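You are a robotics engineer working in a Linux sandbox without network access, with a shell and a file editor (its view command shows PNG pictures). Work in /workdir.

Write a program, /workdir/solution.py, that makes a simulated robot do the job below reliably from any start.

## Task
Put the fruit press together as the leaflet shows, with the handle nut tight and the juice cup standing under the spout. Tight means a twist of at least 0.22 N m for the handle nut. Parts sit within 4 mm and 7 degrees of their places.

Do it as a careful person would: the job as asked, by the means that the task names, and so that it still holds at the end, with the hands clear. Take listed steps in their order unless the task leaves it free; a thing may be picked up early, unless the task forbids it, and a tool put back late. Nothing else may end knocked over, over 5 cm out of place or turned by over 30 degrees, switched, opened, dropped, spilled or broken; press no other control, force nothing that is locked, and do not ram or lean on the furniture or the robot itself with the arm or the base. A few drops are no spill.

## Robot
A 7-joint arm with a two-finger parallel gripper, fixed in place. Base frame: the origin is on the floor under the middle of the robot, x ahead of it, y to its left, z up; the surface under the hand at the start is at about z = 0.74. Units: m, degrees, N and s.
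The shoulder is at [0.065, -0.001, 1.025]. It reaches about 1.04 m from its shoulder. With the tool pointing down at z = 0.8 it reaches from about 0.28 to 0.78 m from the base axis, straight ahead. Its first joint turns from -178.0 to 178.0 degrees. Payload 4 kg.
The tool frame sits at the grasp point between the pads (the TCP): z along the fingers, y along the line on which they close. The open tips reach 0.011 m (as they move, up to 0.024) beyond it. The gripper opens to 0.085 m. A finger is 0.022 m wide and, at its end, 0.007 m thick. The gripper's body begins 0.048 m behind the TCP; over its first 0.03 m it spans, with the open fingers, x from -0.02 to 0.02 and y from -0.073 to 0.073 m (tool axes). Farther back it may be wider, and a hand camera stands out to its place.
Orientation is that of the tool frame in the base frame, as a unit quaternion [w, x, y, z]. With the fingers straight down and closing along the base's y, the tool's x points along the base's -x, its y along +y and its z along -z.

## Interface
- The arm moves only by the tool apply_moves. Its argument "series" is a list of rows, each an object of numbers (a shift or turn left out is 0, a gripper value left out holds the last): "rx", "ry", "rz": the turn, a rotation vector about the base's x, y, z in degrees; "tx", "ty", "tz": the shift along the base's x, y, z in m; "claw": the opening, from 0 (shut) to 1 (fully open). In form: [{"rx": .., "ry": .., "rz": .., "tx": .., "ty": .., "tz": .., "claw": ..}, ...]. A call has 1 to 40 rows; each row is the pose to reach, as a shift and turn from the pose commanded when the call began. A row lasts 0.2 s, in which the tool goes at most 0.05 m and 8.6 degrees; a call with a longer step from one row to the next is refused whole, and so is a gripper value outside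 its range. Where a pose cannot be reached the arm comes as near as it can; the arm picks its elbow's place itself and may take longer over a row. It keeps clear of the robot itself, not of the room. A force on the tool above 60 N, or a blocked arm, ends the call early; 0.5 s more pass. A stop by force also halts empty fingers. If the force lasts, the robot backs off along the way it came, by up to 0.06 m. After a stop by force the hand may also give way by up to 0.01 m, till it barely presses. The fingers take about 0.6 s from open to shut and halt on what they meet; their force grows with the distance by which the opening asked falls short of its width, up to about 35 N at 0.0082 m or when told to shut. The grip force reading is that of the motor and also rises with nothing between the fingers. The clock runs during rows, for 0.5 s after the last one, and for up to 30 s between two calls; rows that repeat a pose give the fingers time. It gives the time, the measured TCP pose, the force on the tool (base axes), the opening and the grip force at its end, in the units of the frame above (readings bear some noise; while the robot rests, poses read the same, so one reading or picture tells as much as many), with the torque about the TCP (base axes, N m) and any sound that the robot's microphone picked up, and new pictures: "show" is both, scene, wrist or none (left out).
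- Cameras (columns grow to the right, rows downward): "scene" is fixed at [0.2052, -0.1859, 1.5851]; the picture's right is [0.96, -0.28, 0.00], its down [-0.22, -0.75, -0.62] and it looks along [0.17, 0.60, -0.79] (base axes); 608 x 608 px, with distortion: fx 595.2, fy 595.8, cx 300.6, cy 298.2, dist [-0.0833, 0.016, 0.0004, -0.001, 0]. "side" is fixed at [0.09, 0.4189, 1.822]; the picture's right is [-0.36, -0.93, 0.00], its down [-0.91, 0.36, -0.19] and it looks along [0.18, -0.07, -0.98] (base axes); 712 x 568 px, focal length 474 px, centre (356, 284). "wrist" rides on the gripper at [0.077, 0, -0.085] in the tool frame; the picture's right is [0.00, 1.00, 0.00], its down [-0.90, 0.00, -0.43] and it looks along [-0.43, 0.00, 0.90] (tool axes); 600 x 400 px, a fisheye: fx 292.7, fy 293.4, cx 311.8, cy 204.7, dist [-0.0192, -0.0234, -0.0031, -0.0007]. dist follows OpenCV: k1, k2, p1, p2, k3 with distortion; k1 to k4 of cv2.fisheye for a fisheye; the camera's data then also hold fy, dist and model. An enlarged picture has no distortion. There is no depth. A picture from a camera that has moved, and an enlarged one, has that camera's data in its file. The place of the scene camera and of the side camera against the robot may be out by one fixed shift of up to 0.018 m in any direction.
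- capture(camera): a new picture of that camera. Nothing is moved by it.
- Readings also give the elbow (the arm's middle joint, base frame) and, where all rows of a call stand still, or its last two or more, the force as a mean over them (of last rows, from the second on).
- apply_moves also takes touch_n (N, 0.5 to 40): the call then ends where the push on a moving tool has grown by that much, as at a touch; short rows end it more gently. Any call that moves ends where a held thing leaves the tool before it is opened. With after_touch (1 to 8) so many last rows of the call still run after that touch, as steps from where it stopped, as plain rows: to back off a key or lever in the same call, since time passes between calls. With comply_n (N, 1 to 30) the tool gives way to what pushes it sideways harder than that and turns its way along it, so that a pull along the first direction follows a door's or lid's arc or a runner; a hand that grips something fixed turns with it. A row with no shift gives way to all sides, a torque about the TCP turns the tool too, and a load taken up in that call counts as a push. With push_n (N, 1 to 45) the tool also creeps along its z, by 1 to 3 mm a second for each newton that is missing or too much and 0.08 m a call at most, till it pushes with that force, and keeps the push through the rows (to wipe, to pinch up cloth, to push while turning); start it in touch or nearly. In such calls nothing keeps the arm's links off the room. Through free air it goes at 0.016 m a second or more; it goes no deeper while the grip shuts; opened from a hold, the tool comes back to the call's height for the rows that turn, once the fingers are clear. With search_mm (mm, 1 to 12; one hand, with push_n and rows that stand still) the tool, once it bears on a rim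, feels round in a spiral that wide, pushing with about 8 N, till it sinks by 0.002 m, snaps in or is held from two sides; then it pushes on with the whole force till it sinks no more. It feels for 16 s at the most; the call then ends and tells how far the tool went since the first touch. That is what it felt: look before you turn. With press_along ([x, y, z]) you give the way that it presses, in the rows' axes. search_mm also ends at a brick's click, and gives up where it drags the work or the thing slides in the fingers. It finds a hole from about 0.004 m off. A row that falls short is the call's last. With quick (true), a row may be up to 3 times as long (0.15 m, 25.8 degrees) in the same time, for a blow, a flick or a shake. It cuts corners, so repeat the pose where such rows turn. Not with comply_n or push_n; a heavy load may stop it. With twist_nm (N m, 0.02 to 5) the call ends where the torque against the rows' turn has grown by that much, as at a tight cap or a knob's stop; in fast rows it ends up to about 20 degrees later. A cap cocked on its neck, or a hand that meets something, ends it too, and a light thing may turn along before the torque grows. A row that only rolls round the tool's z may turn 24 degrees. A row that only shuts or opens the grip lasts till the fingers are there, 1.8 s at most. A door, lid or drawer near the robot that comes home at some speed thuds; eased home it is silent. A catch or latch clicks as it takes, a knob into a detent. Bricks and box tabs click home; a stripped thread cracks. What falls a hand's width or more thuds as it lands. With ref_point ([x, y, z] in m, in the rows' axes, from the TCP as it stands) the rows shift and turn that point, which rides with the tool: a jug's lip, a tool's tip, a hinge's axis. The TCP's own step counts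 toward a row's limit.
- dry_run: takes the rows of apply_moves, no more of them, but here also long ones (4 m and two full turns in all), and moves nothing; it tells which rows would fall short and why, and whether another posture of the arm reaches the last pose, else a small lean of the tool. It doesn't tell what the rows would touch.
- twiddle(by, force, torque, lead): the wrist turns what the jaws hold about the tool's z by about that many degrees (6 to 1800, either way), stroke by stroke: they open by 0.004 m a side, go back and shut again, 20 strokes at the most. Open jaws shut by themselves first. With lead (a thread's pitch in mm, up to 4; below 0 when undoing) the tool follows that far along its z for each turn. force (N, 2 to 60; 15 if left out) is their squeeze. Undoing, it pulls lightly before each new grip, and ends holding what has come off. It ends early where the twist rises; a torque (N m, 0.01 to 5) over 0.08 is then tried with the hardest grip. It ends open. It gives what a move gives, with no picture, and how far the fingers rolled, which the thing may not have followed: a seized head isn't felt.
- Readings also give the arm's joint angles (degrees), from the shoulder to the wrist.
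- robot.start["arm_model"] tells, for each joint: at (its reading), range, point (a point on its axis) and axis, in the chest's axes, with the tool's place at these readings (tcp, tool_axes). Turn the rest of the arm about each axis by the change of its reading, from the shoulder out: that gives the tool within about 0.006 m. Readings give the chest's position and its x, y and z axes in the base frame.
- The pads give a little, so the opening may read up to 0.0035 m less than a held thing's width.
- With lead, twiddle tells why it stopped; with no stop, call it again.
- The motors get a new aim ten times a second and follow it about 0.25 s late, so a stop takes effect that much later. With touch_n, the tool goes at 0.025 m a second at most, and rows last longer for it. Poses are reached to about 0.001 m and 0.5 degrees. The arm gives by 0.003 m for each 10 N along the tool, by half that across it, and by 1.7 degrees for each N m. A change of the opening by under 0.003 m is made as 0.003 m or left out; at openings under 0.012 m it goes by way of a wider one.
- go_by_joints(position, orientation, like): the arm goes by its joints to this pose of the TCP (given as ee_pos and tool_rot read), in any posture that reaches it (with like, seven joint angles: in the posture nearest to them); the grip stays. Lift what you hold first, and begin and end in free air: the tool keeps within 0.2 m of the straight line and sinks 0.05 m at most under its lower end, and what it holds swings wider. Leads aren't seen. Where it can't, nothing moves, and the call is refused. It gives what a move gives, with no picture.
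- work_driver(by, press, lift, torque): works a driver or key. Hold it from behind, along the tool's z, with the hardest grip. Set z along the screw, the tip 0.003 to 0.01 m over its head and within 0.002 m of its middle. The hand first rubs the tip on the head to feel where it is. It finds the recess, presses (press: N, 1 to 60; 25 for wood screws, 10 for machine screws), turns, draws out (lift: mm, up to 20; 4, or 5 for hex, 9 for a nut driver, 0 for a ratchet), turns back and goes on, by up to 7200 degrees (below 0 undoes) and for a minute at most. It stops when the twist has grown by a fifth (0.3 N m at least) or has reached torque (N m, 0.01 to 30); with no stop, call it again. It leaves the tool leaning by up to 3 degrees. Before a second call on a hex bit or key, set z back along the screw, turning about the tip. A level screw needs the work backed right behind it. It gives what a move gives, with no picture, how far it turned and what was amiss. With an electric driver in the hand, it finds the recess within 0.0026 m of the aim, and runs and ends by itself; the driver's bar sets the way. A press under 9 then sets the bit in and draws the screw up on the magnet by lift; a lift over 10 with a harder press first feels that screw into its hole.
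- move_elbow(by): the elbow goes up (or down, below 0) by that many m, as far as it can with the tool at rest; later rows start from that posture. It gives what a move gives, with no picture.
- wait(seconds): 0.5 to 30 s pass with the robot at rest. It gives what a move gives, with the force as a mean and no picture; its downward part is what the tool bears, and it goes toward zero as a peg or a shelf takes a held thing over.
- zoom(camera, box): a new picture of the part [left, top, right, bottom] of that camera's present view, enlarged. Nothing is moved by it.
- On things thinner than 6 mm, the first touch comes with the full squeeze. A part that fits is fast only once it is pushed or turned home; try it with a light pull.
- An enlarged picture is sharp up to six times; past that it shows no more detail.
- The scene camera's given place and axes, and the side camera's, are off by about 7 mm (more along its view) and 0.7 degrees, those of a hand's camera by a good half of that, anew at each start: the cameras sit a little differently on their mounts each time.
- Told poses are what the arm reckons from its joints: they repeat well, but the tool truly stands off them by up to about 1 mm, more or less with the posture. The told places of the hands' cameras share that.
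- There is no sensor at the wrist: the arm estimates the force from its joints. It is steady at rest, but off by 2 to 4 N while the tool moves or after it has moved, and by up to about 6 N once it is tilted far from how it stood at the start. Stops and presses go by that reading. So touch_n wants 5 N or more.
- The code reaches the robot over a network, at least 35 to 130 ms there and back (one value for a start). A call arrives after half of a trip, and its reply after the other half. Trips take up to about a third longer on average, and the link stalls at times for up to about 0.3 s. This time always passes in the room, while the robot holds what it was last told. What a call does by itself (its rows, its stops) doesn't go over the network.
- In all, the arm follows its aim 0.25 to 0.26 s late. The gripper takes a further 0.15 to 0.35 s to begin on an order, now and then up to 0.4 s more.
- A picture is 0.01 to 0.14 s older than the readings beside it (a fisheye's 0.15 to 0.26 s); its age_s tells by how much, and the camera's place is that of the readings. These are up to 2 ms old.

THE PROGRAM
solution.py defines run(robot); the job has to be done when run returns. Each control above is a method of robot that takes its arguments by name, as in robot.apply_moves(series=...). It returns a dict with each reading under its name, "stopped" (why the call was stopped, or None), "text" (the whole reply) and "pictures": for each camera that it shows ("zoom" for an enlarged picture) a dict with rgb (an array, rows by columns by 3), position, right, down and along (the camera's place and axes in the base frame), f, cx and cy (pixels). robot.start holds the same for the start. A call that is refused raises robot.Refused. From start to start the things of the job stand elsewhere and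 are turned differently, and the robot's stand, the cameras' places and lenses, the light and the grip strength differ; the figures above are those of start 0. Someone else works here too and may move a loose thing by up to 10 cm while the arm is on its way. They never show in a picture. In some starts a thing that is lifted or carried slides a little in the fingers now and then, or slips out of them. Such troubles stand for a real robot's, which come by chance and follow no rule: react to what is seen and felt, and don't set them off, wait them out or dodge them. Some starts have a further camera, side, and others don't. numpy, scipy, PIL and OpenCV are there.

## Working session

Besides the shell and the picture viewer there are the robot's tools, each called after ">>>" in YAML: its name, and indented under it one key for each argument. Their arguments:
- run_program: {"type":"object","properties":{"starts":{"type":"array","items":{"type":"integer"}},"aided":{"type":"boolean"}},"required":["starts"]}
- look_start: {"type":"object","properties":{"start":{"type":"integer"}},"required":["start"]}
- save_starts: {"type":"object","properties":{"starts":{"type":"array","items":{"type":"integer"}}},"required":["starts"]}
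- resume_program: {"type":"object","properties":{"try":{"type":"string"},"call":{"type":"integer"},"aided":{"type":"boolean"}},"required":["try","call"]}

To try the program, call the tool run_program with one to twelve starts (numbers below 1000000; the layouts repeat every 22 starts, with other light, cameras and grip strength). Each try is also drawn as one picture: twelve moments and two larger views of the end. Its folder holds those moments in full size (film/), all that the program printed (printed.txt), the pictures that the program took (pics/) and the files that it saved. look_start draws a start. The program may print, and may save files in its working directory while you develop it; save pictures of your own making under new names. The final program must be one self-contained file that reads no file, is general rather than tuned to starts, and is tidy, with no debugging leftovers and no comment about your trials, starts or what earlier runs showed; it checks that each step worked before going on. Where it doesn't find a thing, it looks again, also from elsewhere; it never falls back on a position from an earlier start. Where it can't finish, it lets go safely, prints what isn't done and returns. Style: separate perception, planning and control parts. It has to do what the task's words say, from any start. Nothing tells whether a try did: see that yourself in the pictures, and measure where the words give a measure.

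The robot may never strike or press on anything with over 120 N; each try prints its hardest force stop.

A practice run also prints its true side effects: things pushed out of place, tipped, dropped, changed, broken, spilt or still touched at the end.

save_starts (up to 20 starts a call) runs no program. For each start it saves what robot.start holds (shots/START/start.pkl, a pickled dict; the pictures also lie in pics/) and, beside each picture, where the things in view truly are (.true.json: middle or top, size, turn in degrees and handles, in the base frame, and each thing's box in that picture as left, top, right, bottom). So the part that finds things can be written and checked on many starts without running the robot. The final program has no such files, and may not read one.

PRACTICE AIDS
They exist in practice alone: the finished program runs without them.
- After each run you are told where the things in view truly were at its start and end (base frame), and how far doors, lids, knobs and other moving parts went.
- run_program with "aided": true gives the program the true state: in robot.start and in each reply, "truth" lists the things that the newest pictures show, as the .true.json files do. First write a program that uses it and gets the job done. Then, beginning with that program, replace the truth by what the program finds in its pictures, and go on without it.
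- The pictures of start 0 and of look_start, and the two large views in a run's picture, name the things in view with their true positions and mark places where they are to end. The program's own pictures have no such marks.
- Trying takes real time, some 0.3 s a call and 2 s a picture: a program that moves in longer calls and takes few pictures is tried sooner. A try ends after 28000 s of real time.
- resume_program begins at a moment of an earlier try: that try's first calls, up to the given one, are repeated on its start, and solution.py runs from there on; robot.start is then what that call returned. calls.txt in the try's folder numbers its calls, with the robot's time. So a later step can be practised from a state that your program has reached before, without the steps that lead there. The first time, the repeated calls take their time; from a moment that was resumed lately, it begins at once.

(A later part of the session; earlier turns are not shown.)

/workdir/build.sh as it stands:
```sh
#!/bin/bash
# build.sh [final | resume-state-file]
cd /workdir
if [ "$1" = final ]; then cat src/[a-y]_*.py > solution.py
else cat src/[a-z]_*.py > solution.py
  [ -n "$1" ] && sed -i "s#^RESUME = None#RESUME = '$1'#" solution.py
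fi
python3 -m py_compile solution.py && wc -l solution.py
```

```bash
cd /workdir; cat src/h_task.py
```

```text
# ======================================================================================
# Control: the job
# ======================================================================================

class Setback(Exception):
    """This attempt at a step has failed; another may work."""


class Missing(Setback):
    """A part isn't where it was last seen."""


class Unfinished(Exception):
    """The job can't be finished."""


# Places to look at, as (metres farther out, degrees to the left) from the press, seen from the robot.
NEAR_TILES = [(-0.05, -24), (-0.03, -46), (0.18, -30), (0.22, -3), (0.22, 20), (0.15, 38), (-0.02, 27)]
MORE_TILES = [(0.0, 0), (0.05, 50), (0.33, 30), (0.1, 12), (-0.14, 5), (0.08, -15), (0.32, -18), (0.1, -44)]

TOUCH, PUSH = 8.0, 16.0     # N
TIGHTENING = 0.8            # N m; the 0.22 asked for, and a margin for the noise of the arm's reading
HOVER = 9 * MM              # so far above its guide a part waits for the last look
ATTEMPTS, STROKES = 12, 60


class Assembler:
    def __init__(self, robot):
        self.arm = Arm(robot)
        self.reach = self.arm.reach
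        self.world = self.planner = None
        self.held = None        # the plan for the part in the hand
        self.astray = None      # where a part was last known to be, if it has gone missing
        self.to_do = leaflet_steps()

    # ---- moving

    def move(self, poses, gap=None, rest=False):
        """Go through free air."""
        stopped = self.arm.follow(poses + poses[-1:] * 3 * rest, gap)
        self.check_grip()
        if stopped:
            raise Setback(f"the arm {stopped}")

    def check_grip(self):
        if self.held and self.arm.gap < self.held.hold.width - 6 * MM:
            name, self.astray, self.held = self.held.step.shape.name, self.held_item.centre, None
            raise Setback(f"the {name} slipped out of the hand")

    @property
    def held_item(self):
        return Item(self.held.step.shape, self.arm.tool @ inverse(self.held.hold.pose))

    @property
    def load(self):
        return [moved(inverse(self.held.hold.pose), self.held.step.shape.hull)] if self.held else []

    def rise(self):
        """Go straight up, gently at first, till the hand and its load pass over everything."""
        top = self.planner.aloft(self.arm.tool, self.load)
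        if top[2, 3] > self.arm.tool[2, 3] + 3 * MM:
            clear = raised(self.arm.tool, min(top[2, 3] - self.arm.tool[2, 3], 28 * MM))
            self.move(straight(self.arm.tool, clear, 6 * MM) + straight(clear, top, 30 * MM))

    def travel(self, goal, gap=None):
        """Go over everything to a pose that is high enough itself, and come to rest there."""
        self.rise()
        if not self.held and (abs(self.arm.joints[2]) > 45.0 or abs(self.arm.joints[4]) > 120.0):
            self.unfold()
        self.move(self.reach.arc(self.arm.tool, goal), gap, rest=True)
        if not self.arm.near(goal):
            self.unfold()
            self.move(self.reach.arc(self.arm.tool, goal), gap, rest=True)

    def unfold(self):
        """Bring the arm back to its working posture, high enough for the tool to swing on the way."""
        high = self.reach.within(raised(self.arm.tool, 45 * MM))
        self.move(straight(self.arm.tool, high))
        azimuth = self.reach.azimuth(high[:3, 3])
        self.arm.unfold(self.reach.within(shift(*high[:3, 3]) @ pointing_down(azimuth, SIGHT_LEAN)))
        self.check_grip()
        self.rise()

    def feel(self, *legs, force=TOUCH):
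        """Go along (pose, stride) legs, ending at the first touch. Returns whether there was one."""
        poses = [self.arm.tool]
        for goal, stride in legs:
            poses += straight(poses[-1], goal, stride)
        touched = self.arm.follow(poses[1:], touch_n=force)
        self.check_grip()
        return bool(touched)

    # ---- finding the press

    def view_from(self, eye, point, yaw=0.0):
        return self.reach.viewpoint(eye, point, self.arm.seat, yaw)

    def go_to_view(self, goal):
        """Change between view poses before anything is known about the table."""
        if abs(self.arm.joints[2]) < 30.0 and abs(self.arm.joints[6]) < 140.0 or not self.arm.unfold(goal):
            self.move(self.reach.arc(self.arm.tool, goal), OPEN_GAP, rest=True)

    def pan_guesses(self):
        """Places where the press may stand: from the room's cameras, then from a sweep with the hand's."""
        yield from (red_pan(view, TABLE_GUESS) for view in self.arm.fixed_views())
        ahead = self.reach.azimuth(self.arm.tool[:3, 3])
        for aside in (0.0, 35.0, 70.0, -35.0):
            point = self.reach.point(ahead + aside, 0.55, TABLE_GUESS)
            self.go_to_view(self.view_from(self.reach.point(ahead + aside, 0.45, TABLE_GUESS + 0.48), point))
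            yield red_pan(self.arm.look(point, 0.25), TABLE_GUESS)

    def calibrate_at(self, pan):
        """View the press from four sides. That gives both its pose and the wrist camera's true seat."""
        views, fits = [], []
        for yaw, side, slant in ((0, 180, 15), (100, -90, 20), (0, 0, 10), (-100, 90, 20)):
            way = np.cos(np.radians(slant)) * UP + np.sin(np.radians(slant)) * compass(self.reach.azimuth(pan) + side)
            goal = self.view_from(pan + 0.36 * way, pan, yaw)
            if views:
                self.move(self.reach.arc(self.arm.tool, goal), rest=True)
            else:
                self.go_to_view(goal)
            views.append(self.arm.look(pan, 0.15 if fits else 0.18))
            fits.append(spot_base(views[-1], TABLE_GUESS))
            if fits[-1].support < CONVINCING:
                return None, fits[-1]
            pan = fits[-1].pose[:3, 3] + PAN_FLOOR * UP
        return calibrate(views, [fit.pose for fit in fits])

    def find_press(self):
        for pan in self.pan_guesses():
            for _ in range(2 if pan is not None else 0):
                mount, fit = self.calibrate_at(pan)
                if mount is None:
                    break
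                if fit.support > CONVINCING:
                    self.arm.mount, self.world = mount, World(fit.pose)
                    self.planner = Planner(self.world, self.reach)
                    return
        raise Unfinished("the press base wasn't found")

    def find_moved_press(self):
        """Look for the press round where it stood. Returns the view that shows it."""
        world = self.world
        for tile in ((0.0, 0.0), (0.05, 15.0), (0.05, -15.0)):
            view = self.look_over(self.tile(*tile))
            mounted = [solid.at(inverse(world.base.pose)) for item in world.mounted for solid in item.solids]
            fit = spot_base(view, world.table, mounted)
            if fit.support > CONVINCING:
                world.move_press(world.base, levelled(fit.pose, world.table))
                return view
        raise Unfinished("the press is lost from sight")

    # ---- finding the parts

    def tile(self, outward, leftward):
        centre, reach = self.world.base.centre, self.reach
        return reach.point(reach.azimuth(centre) + leftward, reach.radius(centre) + outward, self.world.table)

    def look_over(self, point):
        """A wide view of the table round the point."""
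        point = np.r_[point[:2], self.world.table]
        toward_middle = self.tile(-0.08, 0.0) - point
        share = max(0.15, 1 - 0.3 / max(np.linalg.norm(toward_middle), MM))
        eye = point + share * toward_middle + 0.46 * UP
        self.travel(self.view_from(eye, point), None if self.held else OPEN_GAP)
        return self.arm.look(point, 0.19)

    def survey(self):
        """Look over the table for the parts, the rack and the leaflet."""
        world, views = self.world, []
        for tile in NEAR_TILES:
            views.append(self.look_over(self.tile(*tile)))
            found = detect(views[-1], KIT, world.table + 0.75 * MAT_THICKNESS, world.base.solids)
            world.merge([item for item in found if self.planner.at_hand(item)])
        guess = shift(*self.tile(0.2, 0.0)) @ turn("z", self.reach.azimuth(world.base.centre))
        leaflet = find_leaflet(views, guess)
        world.fixtures = [RACK.at(item.pose) for item in world.loose_parts(STAVE)] + ([leaflet] if leaflet else [])
        self.planner.mark_area()

    def confirm(self, item, view):
        """Look at a sighting from nearer and from another side. Returns whether that bears it out."""
        self.travel(self.planner.vantage(item, view.eye, self.arm.seat))
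        closer = self.arm.look(item.hull, 35 * MM)
        fit = relocate(item, [view, closer], self.world.blockers(item.centre), 6.0)
        item.pose, item.quality = fit.pose, judge(item.shape, fit, closer)
        return item.quality > 0.55 and self.world.has_room_for(item, 2 * MM)

    def search(self, shape):
        """Look for a part: round where it went astray if that is known, or else all over the table."""
        points = [self.tile(*tile) for tile in NEAR_TILES + MORE_TILES]
        if self.astray is not None:
            points = [self.astray] + sorted(points, key=lambda point: np.linalg.norm(point - self.astray))[:4]
        self.astray = None
        for point in points:
            view = self.look_over(point)
            for item in detect_fallen(view, shape, self.world):
                if self.planner.at_hand(item) and self.confirm(item, view):
                    self.world.loose.append(item)
                    return

    # ---- measuring

    def refit(self, item, views, slack):
        """Bring a part's pose up to date. False if the last view doesn't show it there."""
        fit = relocate(item, views, self.world.blockers(item.centre, without=item), slack)
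        if fit.support < CONVINCING:
            return False
        item.pose = fit.pose
        if item in self.world.mounted:
            item.pose = swung(item.pose, item.pose[:3, 2], UP, item.centre)
        return True

    def refit_held(self, margin=-1.0):
        """Measure how the part sits in the fingers. False unless that beats its known pose by the margin."""
        view = self.arm.look(self.held_item.hull, 6 * MM)
        item, blockers = self.held_item, self.world.blockers(self.held_item.centre)
        to_beat = max(CONVINCING, assess(item.shape, item.pose, [view], blockers).support + margin)
        fit = locate_held(item.shape, self.held.hold.pose, view, blockers)
        if fit.support > to_beat:
            self.held.hold = replace(self.held.hold, pose=rigid(inverse(fit.pose) @ view.tool))
        return fit.support > to_beat

    def refit_press(self, shape, views):
        """Bring the press's pose up to date by one of its parts. False if that isn't where it was."""
        self.world.level_press()
        anchor = self.world.anchor(shape)
        blockers = self.world.blockers(anchor.centre, without=anchor) + self.held_item.solids
        fit = locate(shape, anchor.pose, views, spread(1.5, 0.5, 0.1, 0.7), blockers, tries=2)
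        if fit.seen < 40:       # the hand and its load hide it, so the last look still stands
            return len(views) > 1
        if fit.support > 0.8 * CONVINCING:
            self.world.move_press(anchor, fit.pose)
        return fit.support > 0.8 * CONVINCING

    def inspect(self, item, from_aside=False):
        """Draw the hand back and measure a part that it has let go of."""
        if from_aside:
            self.travel(self.planner.vantage(item, self.arm.eye, self.arm.seat))
        else:
            self.travel(self.planner.standoff(self.arm.tool))
        view = self.arm.look(item.hull, 25 * MM)
        if item.shape is NUT:
            item.pose = best_yaw(NUT, item.pose, view)[0]
        return locate(item.shape, item.pose, [view], spread(1, 1, 1.5, 1.5), self.world.blockers(item.centre, item))

    # ---- picking up

    def choose(self, step):
        """A loose part for the step, with a plan for it."""
        for _ in range(4):
            if self.astray is not None or all(len(item.missed) > 1 for item in self.world.loose_parts(step.shape)):
                self.search(step.shape)
            items = sorted(self.world.loose_parts(step.shape),
                           key=lambda item: (len(item.missed), np.linalg.norm(item.centre - self.world.base.centre)))
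            for item in items:
                plan = self.planner.fetching(item, step, self.arm.tool)
                if plan:
                    return item, plan
            if items:
                self.lose(items[0])
        raise Unfinished(f"there is no {step.shape.name} that the hand can get at")

    def lose(self, item):
        self.world.loose.remove(item)
        self.astray = item.centre

    def approach(self, item, plan, replan):
        """Bring the open hand to just above a part, looking at it twice on the way. Returns the final plan."""
        arm, planner, name = self.arm, self.planner, item.shape.name
        self.travel(planner.standoff(item.pose @ plan.hold.pose), plan.hold.opening)
        views = [arm.look(item.hull, 20 * MM)]
        if not self.refit(item, views, 3.0):
            raise Missing(f"the {name} isn't where it was seen")
        plan = replan()
        if plan is None:
            raise Setback(f"the {name} can't be taken as planned")
        grip = item.pose @ plan.hold.pose
        if turn_between(arm.tool, grip) > 10.0 or abs(arm.gap - plan.hold.opening) > 5 * MM:
            self.travel(planner.standoff(grip), plan.hold.opening)
        self.move(straight(arm.tool, backed_off(grip, plan.hold.depth + 12 * MM), 25 * MM), rest=True)
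        views.append(arm.look(item.hull))
        if not self.refit(item, views, 1.5):
            self.move(straight(arm.tool, planner.standoff(grip)))
            raise Missing(f"the {name} isn't where it was seen")
        return plan

    def grip(self, item, hold):
        """Go down over the part and close on it. Returns the hold as it has turned out."""
        arm, grip = self.arm, item.pose @ hold.pose
        advance = (tip_reach(hold.width) - tip_reach(arm.gap)) * -grip[2, 2]     # of the tips as they close
        legs = [(backed_off(grip, hold.depth + 4 * MM), 5 * MM), (backed_off(grip, 4 * MM), 4 * MM), (grip, 2 * MM)]
        if self.feel(*legs, *[(raised(grip, -advance - 4 * MM), 1.5 * MM)] * hold.grounded):
            if arm.tool[2, 3] - grip[2, 3] > 0.4 * hold.depth:
                self.move(straight(arm.tool, backed_off(grip, hold.depth + 12 * MM), 6 * MM))
                raise Setback(f"the fingers met something on the way down to the {item.shape.name}")
            self.move([raised(arm.tool, advance + 0.5 * MM)])
        arm.set_gap(0.0)
        if not -5 * MM < arm.gap - hold.width < 3 * MM:
            arm.set_gap(hold.opening)
            raise Setback(f"the fingers didn't close on the {item.shape.name}")
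        pose = inverse(item.pose) @ arm.tool
        return replace(hold, pose=pose @ shift(y=(inverse(pose) @ hold.pose)[1, 3]))    # the jaws centre the part

    def pick(self, step):
        item, plan = self.choose(step)
        try:
            plan = self.approach(item, plan, lambda: self.planner.transfer(item, plan.step, self.arm.tool))
        except Missing:
            self.lose(item)
            raise
        item.missed.append(item.pose @ plan.hold.pose)
        self.held = replace(plan, hold=self.grip(item, plan.hold))
        self.world.loose.remove(item)
        self.world.vacated.append(item)
        way_out = self.planner.way_from_under_pan(item)
        if way_out.any():
            lifted = raised(self.arm.tool, 3 * MM)
            self.feel((lifted, 2 * MM), (shift(*way_out) @ lifted, 4 * MM))

    # ---- putting down

    def seat_pose(self):
        return self.planner.anchor_pose(self.held.step) @ self.held.seat

    def tool_over_seat(self, height=0.0):
        """The tool pose that has the held part this high above its seat."""
        return raised(self.seat_pose(), height) @ self.held.hold.pose

    def height_over_seat(self):
        return self.arm.tool[2, 3] - self.tool_over_seat()[2, 3]

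    def outside(self, tool):
        """The pose moved out in front of the press by as much as the step's part slides in."""
        return shift(*(-self.held.step.slide * self.planner.anchor_pose(self.held.step)[:3, 1])) @ tool

    def look_at_seat(self, earlier=()):
        """Measure the held part, then the press. Returns the view of that, or None if it isn't where it was."""
        step = self.held.step
        if earlier:     # down at the press the part is in shadow, so only a clear slide counts
            self.refit_held(margin=0.2)
        elif not self.refit_held():
            raise Setback(f"it isn't clear how the {step.shape.name} sits in the hand")
        view = self.arm.look(moved(self.world.anchor(step.anchor).pose, step.anchor.edges[0][::5, :3]), 4 * MM)
        return view if self.refit_press(step.anchor, [*earlier, view]) else None

    def line_up(self):
        """Bring the held part to just above where it goes in."""
        step = self.held.step
        for _ in range(4):
            self.travel(self.planner.standoff(self.tool_over_seat(), self.load))
            planned = self.tool_over_seat()
            view = self.look_at_seat()
            if view is None:
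                self.find_moved_press()
            now = self.tool_over_seat()
            if distance(planned, now) > 3 * MM or turn_between(planned, now) > 3.0:
                self.held = self.planner.placing(step, self.held.hold) or self.held
            if view is None or turn_between(self.arm.tool, self.tool_over_seat()) > 20.0:
                continue
            hover = self.outside(self.tool_over_seat(step.entry + HOVER))
            above = self.reach.within(raised(hover, max(self.arm.tool[2, 3] - hover[2, 3] - 15 * MM, 0.0)))
            self.move(straight(self.arm.tool, above, 20 * MM) + straight(above, hover, 20 * MM), rest=True)
            if self.look_at_seat([view]):
                return
        raise Setback(f"the {step.shape.name} couldn't be lined up")

    def lower(self):
        """Take the part down into its seat. False if it is held up on the way."""
        step, drop = self.held.step, self.held.drop
        end = drop if drop else -2 * MM
        legs = [(step.entry + HOVER, MM), (step.entry + 4 * MM, 3 * MM), (step.entry - 5 * MM, 1.5 * MM),
                (end + 5 * MM, 5 * MM)]
        legs = [leg for leg in legs if leg[0] > end + 4 * MM] + [(end, 1.5 * MM)]
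        self.feel(*((self.tool_over_seat(height), stride) for height, stride in legs), force=PUSH)
        return self.height_over_seat() < drop + 3.5 * MM

    def work_in(self):
        """Feel for the hole with a part that is held up at its rim. False if it still doesn't go home."""
        if self.held.step.drop or self.height_over_seat() > self.held.step.entry + 3 * MM:
            return False
        self.arm.feel_for_hole(10.0, 3 * MM)
        self.check_grip()
        return self.height_over_seat() < 3.5 * MM

    def slide_in(self):
        """Touch down in front of the seat and skim sideways into it. False if something is in the way."""
        self.feel((self.outside(self.tool_over_seat(4 * MM)), 3 * MM),
                  (self.outside(self.tool_over_seat(-3 * MM)), 1.5 * MM))
        skim = self.height_over_seat() + 1.5 * MM
        if skim > 5 * MM or self.feel((self.outside(self.tool_over_seat(skim)), 2 * MM),
                                      (self.tool_over_seat(skim), 3 * MM)):
            return False
        self.feel((self.tool_over_seat(skim - 2.5 * MM), 1.5 * MM))
        return True

    def let_go(self):
        plan, self.held = self.held, None
        self.arm.set_gap(plan.hold.width + RELEASE_ROOM)

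    def set_aside(self):
        """Put the held part down on a free spot of the table, or else back where it was taken from."""
        if self.held.step.anchor:
            parkings = self.planner.parkings(self.held.step.shape)
            plans = filter(None, (self.planner.placing(parking, self.held.hold) for parking in parkings))
            self.held = next(plans, replace(self.held, step=parkings[0], seat=self.world.vacated[-1].pose))
        self.travel(self.planner.standoff(self.tool_over_seat(), self.load))
        self.refit_held()
        self.move(straight(self.arm.tool, self.reach.within(self.tool_over_seat(0.08)), 20 * MM))
        self.feel((self.tool_over_seat(10 * MM), 5 * MM), (self.tool_over_seat(-8 * MM), 1.5 * MM))
        self.world.loose.append(self.held_item)
        self.let_go()

    def place(self):
        """Put the held part in its seat, and see that it sits there."""
        step = self.held.step
        for again in range(3):
            self.line_up()
            if self.slide_in() if step.slide else self.lower() or again and self.work_in():
                break
            print(f"The {step.shape.name} was held up {self.height_over_seat() / MM:.0f} mm above its seat.")
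        else:
            raise Setback(f"the {step.shape.name} doesn't go in")
        item = Item(step.shape, self.seat_pose())
        if step.twist:
            self.wind(item, step.twist)
        self.let_go()
        if not any(sits_as(item, self.inspect(item, from_aside)) for from_aside in (False, True, True)):
            self.astray = item.centre
            raise Setback(f"the {item.shape.name} doesn't sit in its place")
        self.world.mounted.append(item)

    # ---- screwing the nut down

    def travel_left(self, nut):
        return nut.pose[2, 3] - self.world.table - STACK[-1]

    def wind(self, nut, angle):
        """Turn the gripped nut clockwise, leaning on it lightly. Returns whether the twist stopped it."""
        start, hold = nut.pose, inverse(nut.pose) @ self.arm.tool
        turns = steps(0.0, angle, 8.0 if self.travel_left(nut) > 3 * MM else 2.5)[1:]
        poses = [raised(start @ turn("z", -by), -THREAD_PITCH * by / 360) for by in turns]
        stopped = self.arm.follow([raised(pose, -1.2 * MM) @ hold for pose in poses], twist_nm=TIGHTENING)
        nut.pose = min(poses, key=lambda pose: turn_between(pose @ hold, self.arm.tool))
        return bool(stopped)

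    def stroke(self, nut):
        """Turn the nut on by one grip. Returns whether it stood still against the full twist."""
        plan = self.planner.stroke(nut)
        if plan is None:
            raise Unfinished("the hand can't get at the handle nut")
        plan = self.approach(nut, plan, lambda: self.planner.stroke(nut))
        self.grip(nut, plan.hold)
        before = nut.pose
        resisted = self.wind(nut, plan.step.twist)
        self.arm.set_gap(plan.hold.opening)
        if resisted or self.travel_left(nut) < 1.5 * MM:
            self.inspect(nut)
        return resisted and abs(wrapped(bearing(nut.pose[:3, 0]) - bearing(before[:3, 0]), NUT.period)) < 10.0

    def tighten(self):
        nut = self.world.anchor(NUT)
        for _ in range(STROKES):
            try:
                if self.stroke(nut):
                    if self.travel_left(nut) > 3 * MM:
                        raise Unfinished("the handle nut jams before it is down")
                    return
            except Setback as setback:
                print(f"Trying again: {setback}.")
                nut.pose = best_yaw(NUT, nut.pose, self.find_moved_press())[0]
        raise Unfinished("the handle nut doesn't get tight")

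    # ---- the job

    def carry_out(self, step):
        for _ in range(ATTEMPTS):
            try:
                if self.held:
                    self.set_aside()
                self.pick(step)
                if self.held.step is step:
                    return self.place()
            except Setback as setback:
                print(f"Trying again: {setback}.")
        raise Unfinished(f"the {step.shape.name} couldn't be put in its place")

    def assemble(self):
        self.find_press()
        self.survey()
        while self.to_do:
            step = self.planner.next_step(self.to_do)
            self.carry_out(step)
            if step.shape is NUT:
                self.tighten()
            self.to_do.remove(step)

    def withdraw(self):
        """Put down whatever is in the hand, and take the hand clear."""
        with suppress(Setback, self.arm.robot.Refused):
            if self.held:
                self.set_aside()
        with suppress(Setback, self.arm.robot.Refused):
            if self.held:
                fall = self.planner.lowest(self.arm.tool, self.load) - self.world.table
                self.feel((raised(self.arm.tool, -fall), 4 * MM))
                self.let_go()
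            if self.planner:
                self.move(straight(self.arm.tool, self.planner.standoff(self.arm.tool), 10 * MM))
                self.rise()


def run(robot):
    assembler = Assembler(robot)
    try:
        assembler.assemble()
        print("The press is assembled, the handle nut is tight and the cup stands under the spout.")
    except (Unfinished, Setback, robot.Refused) as reason:
        print(f"Stopped: {reason}.")
        print("Not done:", ", ".join(step.shape.name for step in assembler.to_do))
    assembler.withdraw()
```

```bash
cd /workdir; cat src/f_plan.py src/e_reach.py; cat src/z_debug.py
```

```text
# ======================================================================================
# Planning: the leaflet's steps, and how to hold each part for them
# ======================================================================================

@dataclass(eq=False)
class Step:
    shape: Shape
    seats: list             # where the part may end, in the anchor's frame
    entry: float            # how far above its seat it meets what guides it
    anchor: Shape = BASE    # the part of the press that the seats belong to; None for the table
    spin: bool = True       # whether it may end turned any way
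    drop: float = 0.0       # how far it may slide down by itself where the hand can't follow
    slide: float = 0.0      # from how far in front of its seat it comes in sideways
    twist: float = 0.0      # how far it is turned clockwise into a thread before it is let go


def leaflet_steps():
    def on_spindle(shape, level, **options):
        return Step(shape, [shift(z=level)], SPINDLE_TOP - level, **options)

    first_slot = shift(x=SLOT_RADIUS, z=SLOT_FLOOR) @ turn("z", 90.0)
    slots = [turn("z", 360.0 / SLOT_COUNT * k) @ first_slot for k in range(SLOT_COUNT)]
    return [Step(RING, [shift(z=PAN_FLOOR)], PIN_TOP - PAN_FLOOR, spin=False),
            on_spindle(DISC, STACK[0], drop=45 * MM),
            *(Step(STAVE, [slot], RING.height - SLOT_FLOOR, RING, spin=False) for slot in slots),
            Step(HOOP, [shift(z=SLOT_FLOOR + STAVE.height - HOOP_SKIRT)], HOOP_SKIRT, RING),
            on_spindle(PLATE, STACK[1], drop=25 * MM),
            *(on_spindle(SPACER, level, drop=15 * MM) for level in STACK[2:5]),
            on_spindle(WASHER, STACK[5], drop=8 * MM),
            on_spindle(NUT, SPINDLE_TOP - THREAD_LEAD_IN, twist=80.0),
            Step(CUP, [shift(*CUP_MARK)], 0.0, slide=22 * MM)]


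PICK_ROOM, RELEASE_ROOM = 14 * MM, 8 * MM       # by so much the jaws stand wider than the part
LOOK_BACK = 70 * MM                             # so far at least the hand stands back to look at a part
LEANS = (0, 10, 20, 27, 35, 45, -15, -25, -33)  # of the tool, toward its camera side
GREATEST_LEAN = 57.0


@dataclass(eq=False)
class Hold:
    pose: np.ndarray        # the tool in the part's frame
    width: float
    depth: float            # how far the pads reach down over the part
    grounded: bool          # whether the tips go right down to what the part lies on
    cost: float
    kind: object            # the same for holds that differ only by a turn of a round part

    @property
    def opening(self):
        return min(self.width + PICK_ROOM, OPEN_GAP)


def pinches(shape, width, lows, azimuths=range(0, 360, 15), offset=0.0, leans=LEANS, rest=np.eye(4), cost=0.0):
    """Holds on two upright faces of a part in its rest pose. The tips come down to the lows; measures in mm.

    The tool leans about the line on which the fingers close, so that the pads lie flat. Each hold
    has the middle of the pads' overlap with the part on the line that they squeeze.
    """
    height, holds = moved(rest, shape.hull)[:, 2].max(), []
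    pad = np.stack(np.meshgrid(steps(-11, 11, 1), 0, steps(-37, 0, 1)), -1).reshape(-1, 3) * MM
    pad[:, 2] += tip_reach(width * MM)
    for slant, low, side in product(leans, lows, {offset, -offset}):
        points = moved(pointing_down(0.0, slant), pad)
        lift = low * MM - points[:, 2].min()
        touching = points[points[:, 2] + lift <= height + MM]
        pose = shift(-touching[:, 0].mean(), side * MM, lift) @ pointing_down(0.0, slant)
        hold = Hold(pose, width * MM, height - low * MM, low < 1.5,
                    cost + (slant / 35) ** 2 + (slant < 0) + 135 / len(touching), object())
        holds += [replace(hold, pose=inverse(rest) @ turn("z", azimuth) @ pose, kind=object() if shape.period else hold.kind)
                  for azimuth in azimuths]
    return holds


def stave_holds():
    """Over the top by the faces or by the edges; for one that lies, from the side or by the ends."""
    holds = pinches(STAVE, 10, [48, 54, 60, 66], [0, 180]) + pinches(STAVE, 24, [54, 60, 66], [90, 270], cost=1.0)
    for roll, width, low in ((0, 10, 6), (90, 24, 1.3), (180, 10, 6), (270, 24, 1.3)):
        rest = STAVE.resting(turn("y", -90.0) @ turn("z", roll), 0.0)
        for along in (0.0, 25 * MM):
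            holds += pinches(STAVE, width, [low], [0, 180], leans=(0, 25, 38, 45, 52, -25, -35, -40),
                             rest=shift(x=along) @ rest, cost=2.0 if along else 3.0)
        holds += pinches(STAVE, 73, [low], [90, 270], leans=(0, 20, 35, 45, -25), rest=rest, cost=4.0)
    return holds


@lru_cache(maxsize=None)
def holds_for(shape):
    return stave_holds() if shape is STAVE else pinches(shape, **{
        RING: dict(width=21.6, lows=[2], offset=52.9),
        HOOP: dict(width=16.3, lows=[3, 6], offset=54.55),
        DISC: dict(width=28, lows=[7.5, 11]),
        PLATE: dict(width=34, lows=[14.5, 18, 21]),
        SPACER: dict(width=47, lows=[2.5, 6, 9]),
        WASHER: dict(width=42, lows=[1.3]),
        NUT: dict(width=30.4, lows=[6], azimuths=[-30, -15, 0, 15, 30, 150, 165, 180, 195, 210]),
        CUP: dict(width=51.5, lows=[20, 28]),
    }[shape])


@dataclass
class Plan:
    step: Step
    hold: Hold
    seat: np.ndarray        # in the anchor's frame, turned the way that the part will end
    drop: float
    cost: float


@lru_cache(maxsize=None)
def hand_arrays(gap_mm):
    boxes = hand_boxes(gap_mm)
    return (np.array([inverse(b.pose) for b in boxes]), np.array([b.half for b in boxes]),
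            np.array([b.corners for b in boxes]))


def crowding(tool, gap, cloud, table):
    """0 if every box of the hand has room, more as they come near something, infinite if one hits it."""
    inverses, halves, corners = hand_arrays(round(gap / MM))
    room = moved(tool, corners)[..., 2].min(1) - table + 2 * MM
    points = moved(inverse(tool), cloud)
    points = points[((points > corners.min((0, 1)) - 0.01) & (points < corners.max((0, 1)) + 0.01)).all(1)]
    if len(points):
        outside = np.abs(points @ inverses[:, :3, :3].transpose(0, 2, 1) + inverses[:, None, :3, 3]) - halves[:, None]
        room = np.minimum(room, np.sqrt((outside.clip(min=0.0) ** 2).sum(2).min(1)))
    wanted = np.where(np.arange(len(room)) < 2, 4 * MM, 8 * MM)
    return np.inf if room.min() <= 0.0 else float((np.maximum(1 - room / wanted, 0.0) ** 2).sum())


class Planner:
    def __init__(self, world, reach):
        self.world, self.reach = world, reach
        self.ceiling = world.table + SPINDLE_TOP + 30 * MM      # above this nothing stands near the press
        self.area = None

    def mark_area(self):
        """Between the robot and the parts there is surely no wall."""
        points = [self.reach.shoulder, self.world.base.centre] + [item.centre for item in self.world.loose]
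        self.area = cv2.convexHull(np.array(points)[:, :2].astype(np.float32))

    def at_hand(self, item):
        """Whether a part lies where one that belongs to the job can lie."""
        return self.reach.radius(item.centre) < 0.95 and np.linalg.norm(item.centre - self.world.base.centre) < 0.6

    def awkwardness(self, tool, retreat=0.16):
        """How hard the pose and the way back from it are for the arm, and how far the wrist strays."""
        if lean(tool) > GREATEST_LEAN:
            return np.inf
        outside = -cv2.pointPolygonTest(self.area, tuple(map(float, self.reach.wrist(tool)[:2])), True)
        drawn_back = self.reach.within(tool @ shift(z=-retreat))
        return (self.reach.strain(tool) + 0.3 * self.reach.strain(drawn_back)
                + max(outside / 0.06, 0.0) ** 2 + max(lean(tool) - 45.0, 0.0) / 6)

    def anchor_pose(self, step):
        return self.world.anchor(step.anchor).pose if step.anchor else np.eye(4)

    def next_step(self, to_do):
        """The leaflet's next step. The staves go in from the far side, which needs the most room."""
        if to_do[0].shape is not STAVE:
            return to_do[0]
        return max((step for step in to_do if step.shape is STAVE),
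                   key=lambda step: self.reach.radius((self.anchor_pose(step) @ step.seats[0])[:3, 3]))

    def lowest(self, tool, load):
        """The height of the lowest point of the hand and of its load, given as points in the tool frame."""
        return moved(tool, np.vstack([*hand_arrays(20)[2], *hand_arrays(85)[2], *load]))[:, 2].min()

    def aloft(self, tool, load=()):
        """The pose lifted to where it passes over everything."""
        return self.reach.within(raised(tool, max(self.ceiling - self.lowest(tool, load), 0.0)))

    def standoff(self, tool, load=()):
        """The pose drawn back along the fingers to that height, where the camera has the place in view."""
        back = max((self.ceiling - self.lowest(tool, load)) / -tool[2, 2], LOOK_BACK)
        back = min(back, 0.115 / (np.sin(np.radians(lean(tool))) + 0.01))
        return self.aloft(tool @ shift(x=-20 * MM if len(load) else 0.0, z=-back), load)

    def vantage(self, item, last_eye, seat):
        """A tool pose for a near and open view of the part, from another side than the last."""
        points, blockers = item.hull[::len(item.hull) // 30 + 1], self.world.blockers(item.centre, without=item)

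        def cost(tool):
            eye = moved(tool, seat[:3, 3])
            hidden = np.any([solid.cuts(points, eye, -MM) for solid in blockers] or [[False]], axis=0).mean()
            parallax = min(angle_between(eye - item.centre, last_eye - item.centre), 25.0)
            return self.awkwardness(tool, 0.0) + 4 * hidden - parallax / 12

        eyes = [np.r_[item.centre[:2], self.ceiling + 0.11] + 0.08 * compass(side) for side in range(0, 360, 30)]
        return min((self.aloft(self.reach.viewpoint(eye, item.centre, seat)) for eye in eyes), key=cost)

    def way_from_under_pan(self, item):
        """The sideways shift after which a part can be lifted past the pan."""
        centre = self.world.base.centre
        inset = BASE.radius + 6 * MM - np.linalg.norm((item.hull - centre)[:, :2], axis=1).min()
        below = item.hull[:, 2].min() < self.world.table + PAN_FLOOR / 2
        return 1.3 * max(inset, 0.0) * below * compass(bearing(item.centre - centre))

    def placing(self, step, hold, cloud=None, limit=np.inf):
        """The best way to put down a part that is held so, or None if there is none under the cost limit."""
        anchor, best = self.anchor_pose(step), None
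        yaws = np.arange(0.0, 360.0, 18.0) - heading(hold.pose) if step.spin else (0.0, 180.0)
        options = []
        for seat in (seat @ turn("z", yaw) for seat in step.seats for yaw in yaws):
            tool = anchor @ seat @ hold.pose
            cost = self.awkwardness(tool) + self.reach.strain(raised(tool, step.entry + 0.015))
            if step.twist:
                cost += sum(self.awkwardness(anchor @ seat @ turn("z", -share * step.twist) @ hold.pose, LOOK_BACK) / 2
                            for share in (0.5, 1.0))
            options.append((cost, seat))
        for base_cost, seat in sorted(options, key=lambda option: option[0]):
            tool = anchor @ seat @ hold.pose
            for drop in np.arange(0.0, step.drop + 1e-6, 4 * MM):
                cost = base_cost + drop / (8 * MM)
                if cost >= limit:
                    break
                points = self.world.cloud(tool[:3, 3]) if cloud is None else cloud
                for gap in (hold.width, hold.width + RELEASE_ROOM):
                    cost += crowding(raised(tool, drop), gap, points, self.world.table) / 2 if cost < limit else 0.0
                if cost < limit:
                    best, limit = Plan(step, hold, seat, drop, cost), cost
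        return best

    def transfer(self, item, step, present):
        """The best way to take the part from where it lies to the step's seat, or None."""
        world, options = self.world, []
        for hold in holds_for(item.shape):
            tool = item.pose @ hold.pose
            if lean(tool) < GREATEST_LEAN:
                again = sum(turn_between(tool, miss) < 35.0 for miss in item.missed)
                swing = turn_between(present, tool) / 360.0
                options.append((hold.cost + self.awkwardness(tool) + 3.0 * again + swing, hold))
        around, itself = world.cloud(item.centre, without=item), moved(item.pose, item.shape.cloud)
        at_seat = world.cloud((self.anchor_pose(step) @ step.seats[0])[:3, 3], without=item) if step.anchor else None
        best, limit, placings = None, np.inf, {}
        for cost, hold in sorted(options, key=lambda option: option[0]):
            if cost >= limit:
                break
            if hold.kind not in placings:
                placings[hold.kind] = self.placing(step, hold, at_seat, limit - cost)
            placing = placings[hold.kind]
            if placing is None or cost + placing.cost >= limit:
                continue
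            tool = item.pose @ hold.pose
            cost += placing.cost + crowding(tool, hold.opening, np.vstack([around, itself]), world.table)
            if cost < limit and np.isfinite(crowding(tool, hold.width, around, world.table)):
                seat = placing.seat @ turn("z", heading(placing.hold.pose) - heading(hold.pose))
                best, limit = Plan(step, hold, seat, placing.drop, cost), cost
        return best

    def fetching(self, item, step, present):
        """The plan that takes the part to its seat or, failing that, to where it can be taken anew."""
        for goal in (step, *self.parkings(item.shape)):
            options = [(self.transfer(replace(item, pose=pose), goal, present), pose) for pose in item.descriptions()]
            if any(plan for plan, _ in options):
                plan, item.pose = min(options, key=lambda option: option[0].cost if option[0] else np.inf)
                return plan
        return None

    def stroke(self, nut):
        """The best way to turn the nut farther down the spindle in one go, or None."""
        cloud, options = self.world.cloud(nut.centre), []
        for hold in holds_for(NUT):
            costs = []
            while len(costs) < 28 and sum(costs[-1:]) < np.inf:
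                costs.append(self.awkwardness(nut.pose @ turn("z", -10.0 * len(costs)) @ hold.pose, LOOK_BACK))
            options += [(max(costs[:count + 1]) + lean(hold.pose) / 25 - count / 8, 10.0 * count, hold)
                        for count in range(1, len(costs))]
        for cost, twist, hold in sorted(options, key=lambda option: option[0]):
            if cost + crowding(nut.pose @ hold.pose, hold.opening, cloud, self.world.table) < np.inf:
                return Plan(Step(NUT, [], 0.0, twist=twist), hold, nut.pose, 0.0, cost)
        return None

    def parkings(self, shape):
        """Steps that set a part down where another has lain, to take it anew: upright, or else lying."""
        world, room = self.world, max(shape.radius, shape.height / 2) + 12 * MM
< truncated lines 278-283 >
..., 10 * MM, anchor=None, spin=False)]


# ======================================================================================
# Planning: where the arm can go
# ======================================================================================

SIGHT_LEAN = 13.0       # lean at which the middle of the field above the fingers lies straight below


class Reach:
    """The arm with its elbow straight up, the posture in which all the work is done."""

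    def __init__(self, start):
        model = start["arm_model"]
        chest = frame(np.array(start["chest axes"]).T, start["chest position"])
        joints, tcp = moved(chest, np.array(model["point"])), moved(chest, np.array(model["tcp"]))
        self.shoulder = np.r_[joints[0, :2], joints[1, 2]]
        self.upper, self.fore, self.hand = np.linalg.norm(np.diff([*joints[1::2], tcp], axis=0), axis=1)
        self.limits = np.array(model["range"])
        self.longest = self.upper + self.fore - 14 * MM      # from shoulder to wrist, with a slight bend left

    def azimuth(self, point):
        return bearing(point - self.shoulder)

    def radius(self, point):
        return np.linalg.norm((point - self.shoulder)[:2])

    def point(self, azimuth, radius, z):
        return np.r_[(self.shoulder + radius * compass(azimuth))[:2], z]

    def wrist(self, tool):
        return tool[:3, 3] - self.hand * tool[:3, 2]

    def posture(self, tool):
        """The seven joint angles, with the elbow stretched out if the pose is too far."""
        arm = self.wrist(tool) - self.shoulder
        bend = np.arccos(np.clip((arm @ arm - self.upper ** 2 - self.fore ** 2) / (2 * self.upper * self.fore), -1, 1))
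        slack = np.arctan2(self.fore * np.sin(bend), self.upper + self.fore * np.cos(bend))
        lift, bend = angle_between(arm, UP) - np.degrees(slack), np.degrees(bend)
        hand = inverse(turn("z", bearing(arm)) @ turn("y", lift + bend)) @ tool
        roll, pitch, spin = -bearing(hand[:2, 2]), tilt(hand), 180.0 - bearing([-hand[2, 0], hand[2, 1]])
        if abs(roll) > 90.0:
            roll, pitch, spin = roll + 180.0, -pitch, spin + 180.0
        return np.array([bearing(arm), lift, 0.0, bend, wrapped(roll), pitch, wrapped(spin)])

    def strain(self, tool):
        """About 0 for an easy pose, about 1 for one near the arm's limits, infinite beyond them."""
        angles = self.posture(tool)
        spare = self.longest - np.linalg.norm(self.wrist(tool) - self.shoulder)
        leeway = min((angles - self.limits[:, 0]).min(), (self.limits[:, 1] - angles).min())
        if spare < -10 * MM or leeway < 6.0 or abs(angles[6]) > 150.0:
            return np.inf
        stretch = max(1 - spare / (30 * MM), 0.0) ** 2 + max(-spare / (5 * MM), 0.0)
        return stretch + (angles[6] / 150.0) ** 4 + (angles[5] / 100.0) ** 8 + 2.0 * (angles[5] < 0.0)

    def within(self, tool):
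        """The pose drawn in toward the robot, at the same height, as far as the arm needs."""
        arm = self.wrist(tool) - self.shoulder
        excess = np.linalg.norm(arm[:2]) - np.sqrt(max(self.longest ** 2 - arm[2] ** 2, 0.01))
        return shift(*(-max(excess, 0.0) * compass(bearing(arm)))) @ tool

    def arc(self, start, goal):
        """Poses round the robot from start to goal; the camera side never turns to face the robot."""
        def polar(pose):
            azimuth = self.azimuth(pose[:3, 3])
            yaw = heading(pose)
            return np.r_[azimuth, self.radius(pose[:3, 3]), pose[2, 3], wrapped(yaw - azimuth),
                         (turn("z", -yaw) @ pose)[:3, 2]]

        def pose_at(values):
            rotation = turn("z", values[0] + values[3]) @ tilt_to(values[4:]) @ pointing_down(0.0, 0.0)
            return self.within(frame(rotation[:3, :3], self.point(*values[:3])))

        corners = [start, *map(pose_at, np.linspace(polar(start), polar(goal), 121)[1:-1]), goal]
        effort = np.cumsum([max(distance(a, b) / (35 * MM), turn_between(a, b) / 7.0)
                            for a, b in zip(corners, corners[1:])])
        marks = np.searchsorted(effort, steps(0.0, effort[-1], 0.8)[1:-1])
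        corners = [start, *(corners[mark + 1] for mark in marks), goal]
        return corners[1:]

    def viewpoint(self, eye, point, seat, yaw=0.0):
        """The tool pose that brings the wrist camera, which has that seat, to the eye to look at the point."""
        rotation = (tilt_to(point - eye) @ pointing_down(self.azimuth(eye) + yaw, SIGHT_LEAN))[:3, :3]
        return self.within(frame(rotation, eye - rotation @ seat[:3, 3]))


# ---------------- development only ----------------
import pickle as _pickle, os as _os, sys as _sys, traceback as _tb
RESUME = None
_log = open('log.txt', 'w') if __name__ != 'S' else None
_track = open('track.txt', 'w')
_state = dict(a=None, n=0, views={})
def _p(*a):
    A = _state['a']; t = A.arm.reading['time_s'] if A else 0
    print(f"[{t:.0f}|c{_state.get('calls',0)}]", *a, file=_log, flush=True)
def _d(T): return f"[{T[0,3]*1000:.1f} {T[1,3]*1000:.1f} {T[2,3]*1000:.1f}] y{bearing(T[:3,0]):.1f} t{tilt(T):.1f}"
def _draw(view, shape, pose, blockers, label):
    rec = _state['views'].get(id(view))
    if rec is None or rec[0] is not view:
        _state['n'] += 1
        im = (np.clip(cv2.cvtColor(view.lab, cv2.COLOR_Lab2BGR), 0, 1) * 255).astype('u1')
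        rec = (view, im, f"v{_state['n']:03d}", []); _state['views'] = {id(view): rec}
    im = rec[1]
    m = match(shape, pose, view, blockers, 2.0); r = misfit(view, m, pose)
    allowed = max(1.0, 0.3 * MM / view.pixel_size(moved(pose, shape.pivot)))
    for u, w, e in zip(view.project(moved(pose, m[0])), m[3], r):
        cv2.circle(im, (int(u[0] * 8), int(u[1] * 8)), 11, (0, 255, 255) if w > .4 and abs(e) < allowed else (255, 0, 255), -1, cv2.LINE_AA, 3)
    rec[3].append(label); cv2.putText(im, label, (5, 20 * len(rec[3])), 0, .6, (255, 255, 255), 2)
    _os.makedirs('fits', exist_ok=True); cv2.imwrite(f'fits/{rec[2]}.jpg', im)
    return rec[2]
_locate = locate
def locate(shape, guess, views, scatter, blockers=(), tries=3):
    fit = _locate(shape, guess, views, scatter, blockers, tries)
    who = _sys._getframe(1).f_code.co_name
    if who in ('relocate', 'locate_held'): who = {'relocate': 're', 'locate_held': 'held'}[who] + ('' if who == 'locate_held' else _sys._getframe(2).f_code.co_name[:7])
    if who not in ('examine', '<listcomp>', 'spot_base', 'locate'):
        last = assess(shape, fit.pose, views[-1:], blockers)
        name = _draw(views[-1], shape, fit.pose, blockers, f"{who} {shape.name} {last.support:.2f}")
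        d = (moved(fit.pose, shape.pivot) - moved(guess, shape.pivot)) * 1000; r = rotation_between(guess, fit.pose)
        if who == 'held': d = views[-1].tool[:3, :3].T @ d; r = views[-1].tool[:3, :3].T @ r
        _p(f"  {name} {who} {shape.name.split()[-1]} {_d(fit.pose)} s{fit.support:.2f}/{last.support:.2f} n{last.seen:.0f} d{np.round(d,1).tolist()} r{np.round(r,1).tolist()}")
        _os.makedirs('cases', exist_ok=True)
        _pickle.dump(dict(shape=shape.name, guess=guess, scatter=scatter, fit=fit.pose, views=[(getattr(v,'pic',None), v.mount, v.tool, v.gap) for v in views],
                          blockers=[(type(b).__name__, {k:v for k,v in b.__dict__.items() if k!='corners'}) for b in blockers]), open(f'cases/{name}_{who}_{shape.name.split()[-1]}.pkl', 'wb'))
    return fit
_take = Arm.take
def _tk(self, reading, aim=None):
    self.reading = reading; r = _take(self, reading, aim)
    if aim is not None: print(f"c{_state.get('calls',0)} {_sys._getframe(2).f_code.co_name}/{_sys._getframe(3).f_code.co_name}/{_sys._getframe(4).f_code.co_name} n{self.samples} e{np.round((self.tool[:3,3]-aim[:3,3])*1000,1).tolist()} r{np.round(rotation_between(aim,self.tool),2).tolist()} {'STOP' if r else ''} F{reading['contact_force']} q{self.joints.round().astype(int).tolist()}", file=_track, flush=True)
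    return r
Arm.take = _tk
_align = Arm.align
def _al(self, camera):
    _align(self, camera); print('   look seat', (self.seat[:3, 3] * 1000).round(2), 'offset', (self.offset * 1000).round(2), 'res', ((self.tool[:3, 3] - self.told - self.offset) * 1000).round(2), 'aim', ((self.tool[:3, 3] - self.aim[:3, 3]) * 1000).round(2), file=_track, flush=True)
Arm.align = _al
_fallen = detect_fallen
def detect_fallen(view, shape, world):
    import time; t = time.time(); found = _fallen(view, shape, world); name = ''
    for i in found: name = _draw(view, shape, i.pose, world.blockers(i.centre), f"fallen {shape.name} {i.quality:.2f}")
    _p(f"  {name} fallen {shape.name} {time.time()-t:.0f}s", [f"{_d(i.pose)} q{i.quality:.2f}" for i in found])
    _state['nf'] = _state.get('nf', 0) + 1; _os.makedirs('cases', exist_ok=True); it = lambda L: [(i.shape.name, i.pose, i.quality) for i in L]
    _pickle.dump(dict(shape=shape.name, view=(view.pic, view.mount, view.tool, view.gap), table=world.table, base=world.base.pose, mounted=it(world.mounted), loose=it(world.loose)), open(f"cases/fallen{_state['nf']:03d}.pkl", 'wb'))
    return found
_vinit = View.__init__
def _vi(self, picture, *a, **k):
    _vinit(self, picture, *a, **k); self.pic = {k: v for k, v in picture.items() if k != 'rgb'}; self.pic['jpg'] = cv2.imencode('.jpg', np.asarray(picture['rgb']), [1, 93])[1]
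View.__init__ = _vi
class _Robot:
    def __init__(self, robot): self._r = robot
    def __getattr__(self, name):
        f = getattr(self._r, name)
        if name in ('start', 'Refused'): return f
        def call(**kw):
            assert _state.get('calls', 0) < 2500, 'too many calls'
            r = f(**kw); _state['calls'] = _state.get('calls', 0) + 1
            if r.get('stopped') or 'out of reach' in r['text'] or 'sound' in r['text'] or 'heard' in r['text'] or name in ('twiddle', 'go_by_joints') or 'search_mm' in kw:
                extra = [l for l in r['text'].split('\n') if not l.startswith(('time_s', 'ee_pos', 'tool_rot', 'elbow', 'joints allow', 'chest', 'moment', 'gripper_force'))]
                _p('  !', name, {k: v for k, v in kw.items() if k not in ('series', 'position', 'orientation', 'like')}, ' | '.join(extra)[:420])
            return r
        return call
def _wrap(name, before=None, after=None):
    f = getattr(Assembler, name)
    def g(self, *a, **k):
        if before: before(self, *a, **k)
        try: r = f(self, *a, **k)
        except (Setback, Unfinished) as e:
            if not getattr(e, 'told', 0): e.told = 1; _p('  X', name, e)
            raise
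        if after: after(self, r, *a, **k)
        return r
    setattr(Assembler, name, g)
def _plan(p): return f"L{lean(p.hold.pose):.0f}{'+' if (inverse(tilt_to(p.hold.pose[:3,2]))@p.hold.pose)[:3,0]@p.hold.pose[:3,2]>=0 else '-'} w{p.hold.width*1000:.0f} dep{p.hold.depth*1000:.0f} d{p.drop*1000:.0f} c{p.cost:.1f}{'' if p.step.anchor else ' PARK'}"
def _save(self, step):
    k = len(self.world.mounted); _p(f"STEP {k} {step.shape.name}")
    W = self.world; it = lambda L: [(i.shape.name, i.pose, i.quality) for i in L]
    _pickle.dump(dict(call=_state.get('calls', 0), offset=self.arm.offset, pairs=self.arm.pairs, mount=self.arm.mount, seat=self.arm.seat, lens=self.arm.lens, reach=self.reach.__dict__, table=W.table, base=W.base.pose, mounted=it(W.mounted), loose=it(W.loose), vacated=it(W.vacated),
                      fixtures=[(b.pose, b.half) for b in W.fixtures], area=self.planner.area), open(f'state{k}.pkl', 'wb'))
_wrap('carry_out', before=_save)
_wrap('find_press', after=lambda s, r: _p('mount', np.round(s.arm.mount[:3, 3] * 1000, 1), 'base', _d(s.world.base.pose)))
_wrap('survey', after=lambda s, r: _p('survey', ' '.join(f'{i.shape.name.split()[-1]}{i.quality*100:.0f}' for i in s.world.loose), 'lacking', [x.name for x in KIT if len(s.world.loose_parts(x)) < KIT[x]], len(s.world.fixtures)))
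_wrap('approach', after=lambda s, r, *a: _p('  plan', _plan(r), 'tw', r.step.twist, 'q', s.arm.joints.round().astype(int).tolist()))
_wrap('wind', after=lambda s, r, nut, a: _p(f"  wound {a} {r} left {s.travel_left(nut)*1000:.1f} yaw {bearing(nut.pose[:3,0]):.0f} F{s.arm.reading['contact_force']} M{s.arm.reading['moment']} q{s.arm.joints.round().astype(int).tolist()} gap {s.arm.gap*1000:.1f}"))
_wrap('grip', after=lambda s, r, *a: _p(f"  gripped gap {s.arm.gap*1000:.1f} force {s.arm.reading['gripper_force']} F{s.arm.reading['contact_force']}"))
_wrap('lower', before=lambda s: _p('  place', _plan(s.held), 'q', s.arm.joints.round().astype(int).tolist()), after=lambda s, r: _p(f"  lowered {r} h {s.height_over_seat()*1000:.1f} F{s.arm.reading['contact_force']}"))
for _n in ('place', 'unfold', 'line_up', 'search', 'find_moved_press', 'move', 'set_aside', 'pick', 'tighten', 'withdraw'): _wrap(_n, before=(lambda s, *a, _n=_n, **k: _p('  >', _n)) if _n in ('unfold', 'search', 'find_moved_press', 'set_aside', 'tighten') else None)
_wrap('refit_held', after=lambda s, r, *a, **k: k and r and _p('  SLID'))
_wrap('confirm', after=lambda s, r, item, v: _p(f'  confirm {r} {_d(item.pose)} q{item.quality:.2f}'))
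_wrap('work_in', after=lambda s, r: _p(f'  worked {r} h {s.height_over_seat()*1000:.1f}', _err(s)))
def _err(s):
    if not s.held: return ''
    E = inverse(s.seat_pose()) @ s.arm.tool @ inverse(s.held.hold.pose)
    return f"e{np.round(E[:3,3]*1000,1).tolist()} r{np.round(Rotation.from_matrix(E[:3,:3]).as_rotvec(degrees=True),1).tolist()}"
_wrap('feel', before=lambda s, *a, **k: s.held and _p('    pre ', _err(s)), after=lambda s, r, *a, **k: s.held and _p('    post', _err(s), r))
_wrap('look_at_seat', after=lambda s, r, *a: _p('    seen', _err(s)) if a else None)
_init = Assembler.__init__
def _ai(self, robot):
    if RESUME:
        S = _pickle.load(open(RESUME, 'rb')); names = {k.name: k for k in KIT}
        self.arm = Arm.__new__(Arm); A = self.arm; A.robot = robot; A.reach = Reach.__new__(Reach); A.reach.__dict__.update(S['reach'])
        A.aim, A.samples, A.offset, A.pairs = None, 0, S.get('offset', np.zeros(3)), S.get('pairs', []); A.take(robot.wait(seconds=0.5)); self.astray = None; A.lens, A.seat, A.mount = S['lens'], S['seat'], S['mount']; self.reach = A.reach; self.held = None
        W = self.world = World(S['base']); W.table = S['table']
        for key in ('mounted', 'loose', 'vacated'): setattr(W, key, [Item(names[n], p, q) for n, p, q in S[key]])
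        W.fixtures = [Box(*b) for b in S['fixtures']]; self.planner = Planner(W, self.reach); self.planner.area = S['area']
        self.find_press = self.survey = lambda: None
        _state['calls'] = S['call'] + 1
        self.to_do = leaflet_steps()
        for m in W.mounted:
            self.to_do.remove(min((s for s in self.to_do if s.shape is m.shape), key=lambda s: distance(self.planner.anchor_pose(s) @ s.seats[0], m.pose)))
    else: _init(self, robot)
    _state['a'] = self
Assembler.__init__ = _ai
_run = run
def run(robot):
    try: _run(_Robot(robot))
    except Exception: _p(_tb.format_exc()); raise
    _p('END', len(_state['a'].world.mounted))
```

```bash
cd /workdir; ./build.sh
```

```text
2118 solution.py
```

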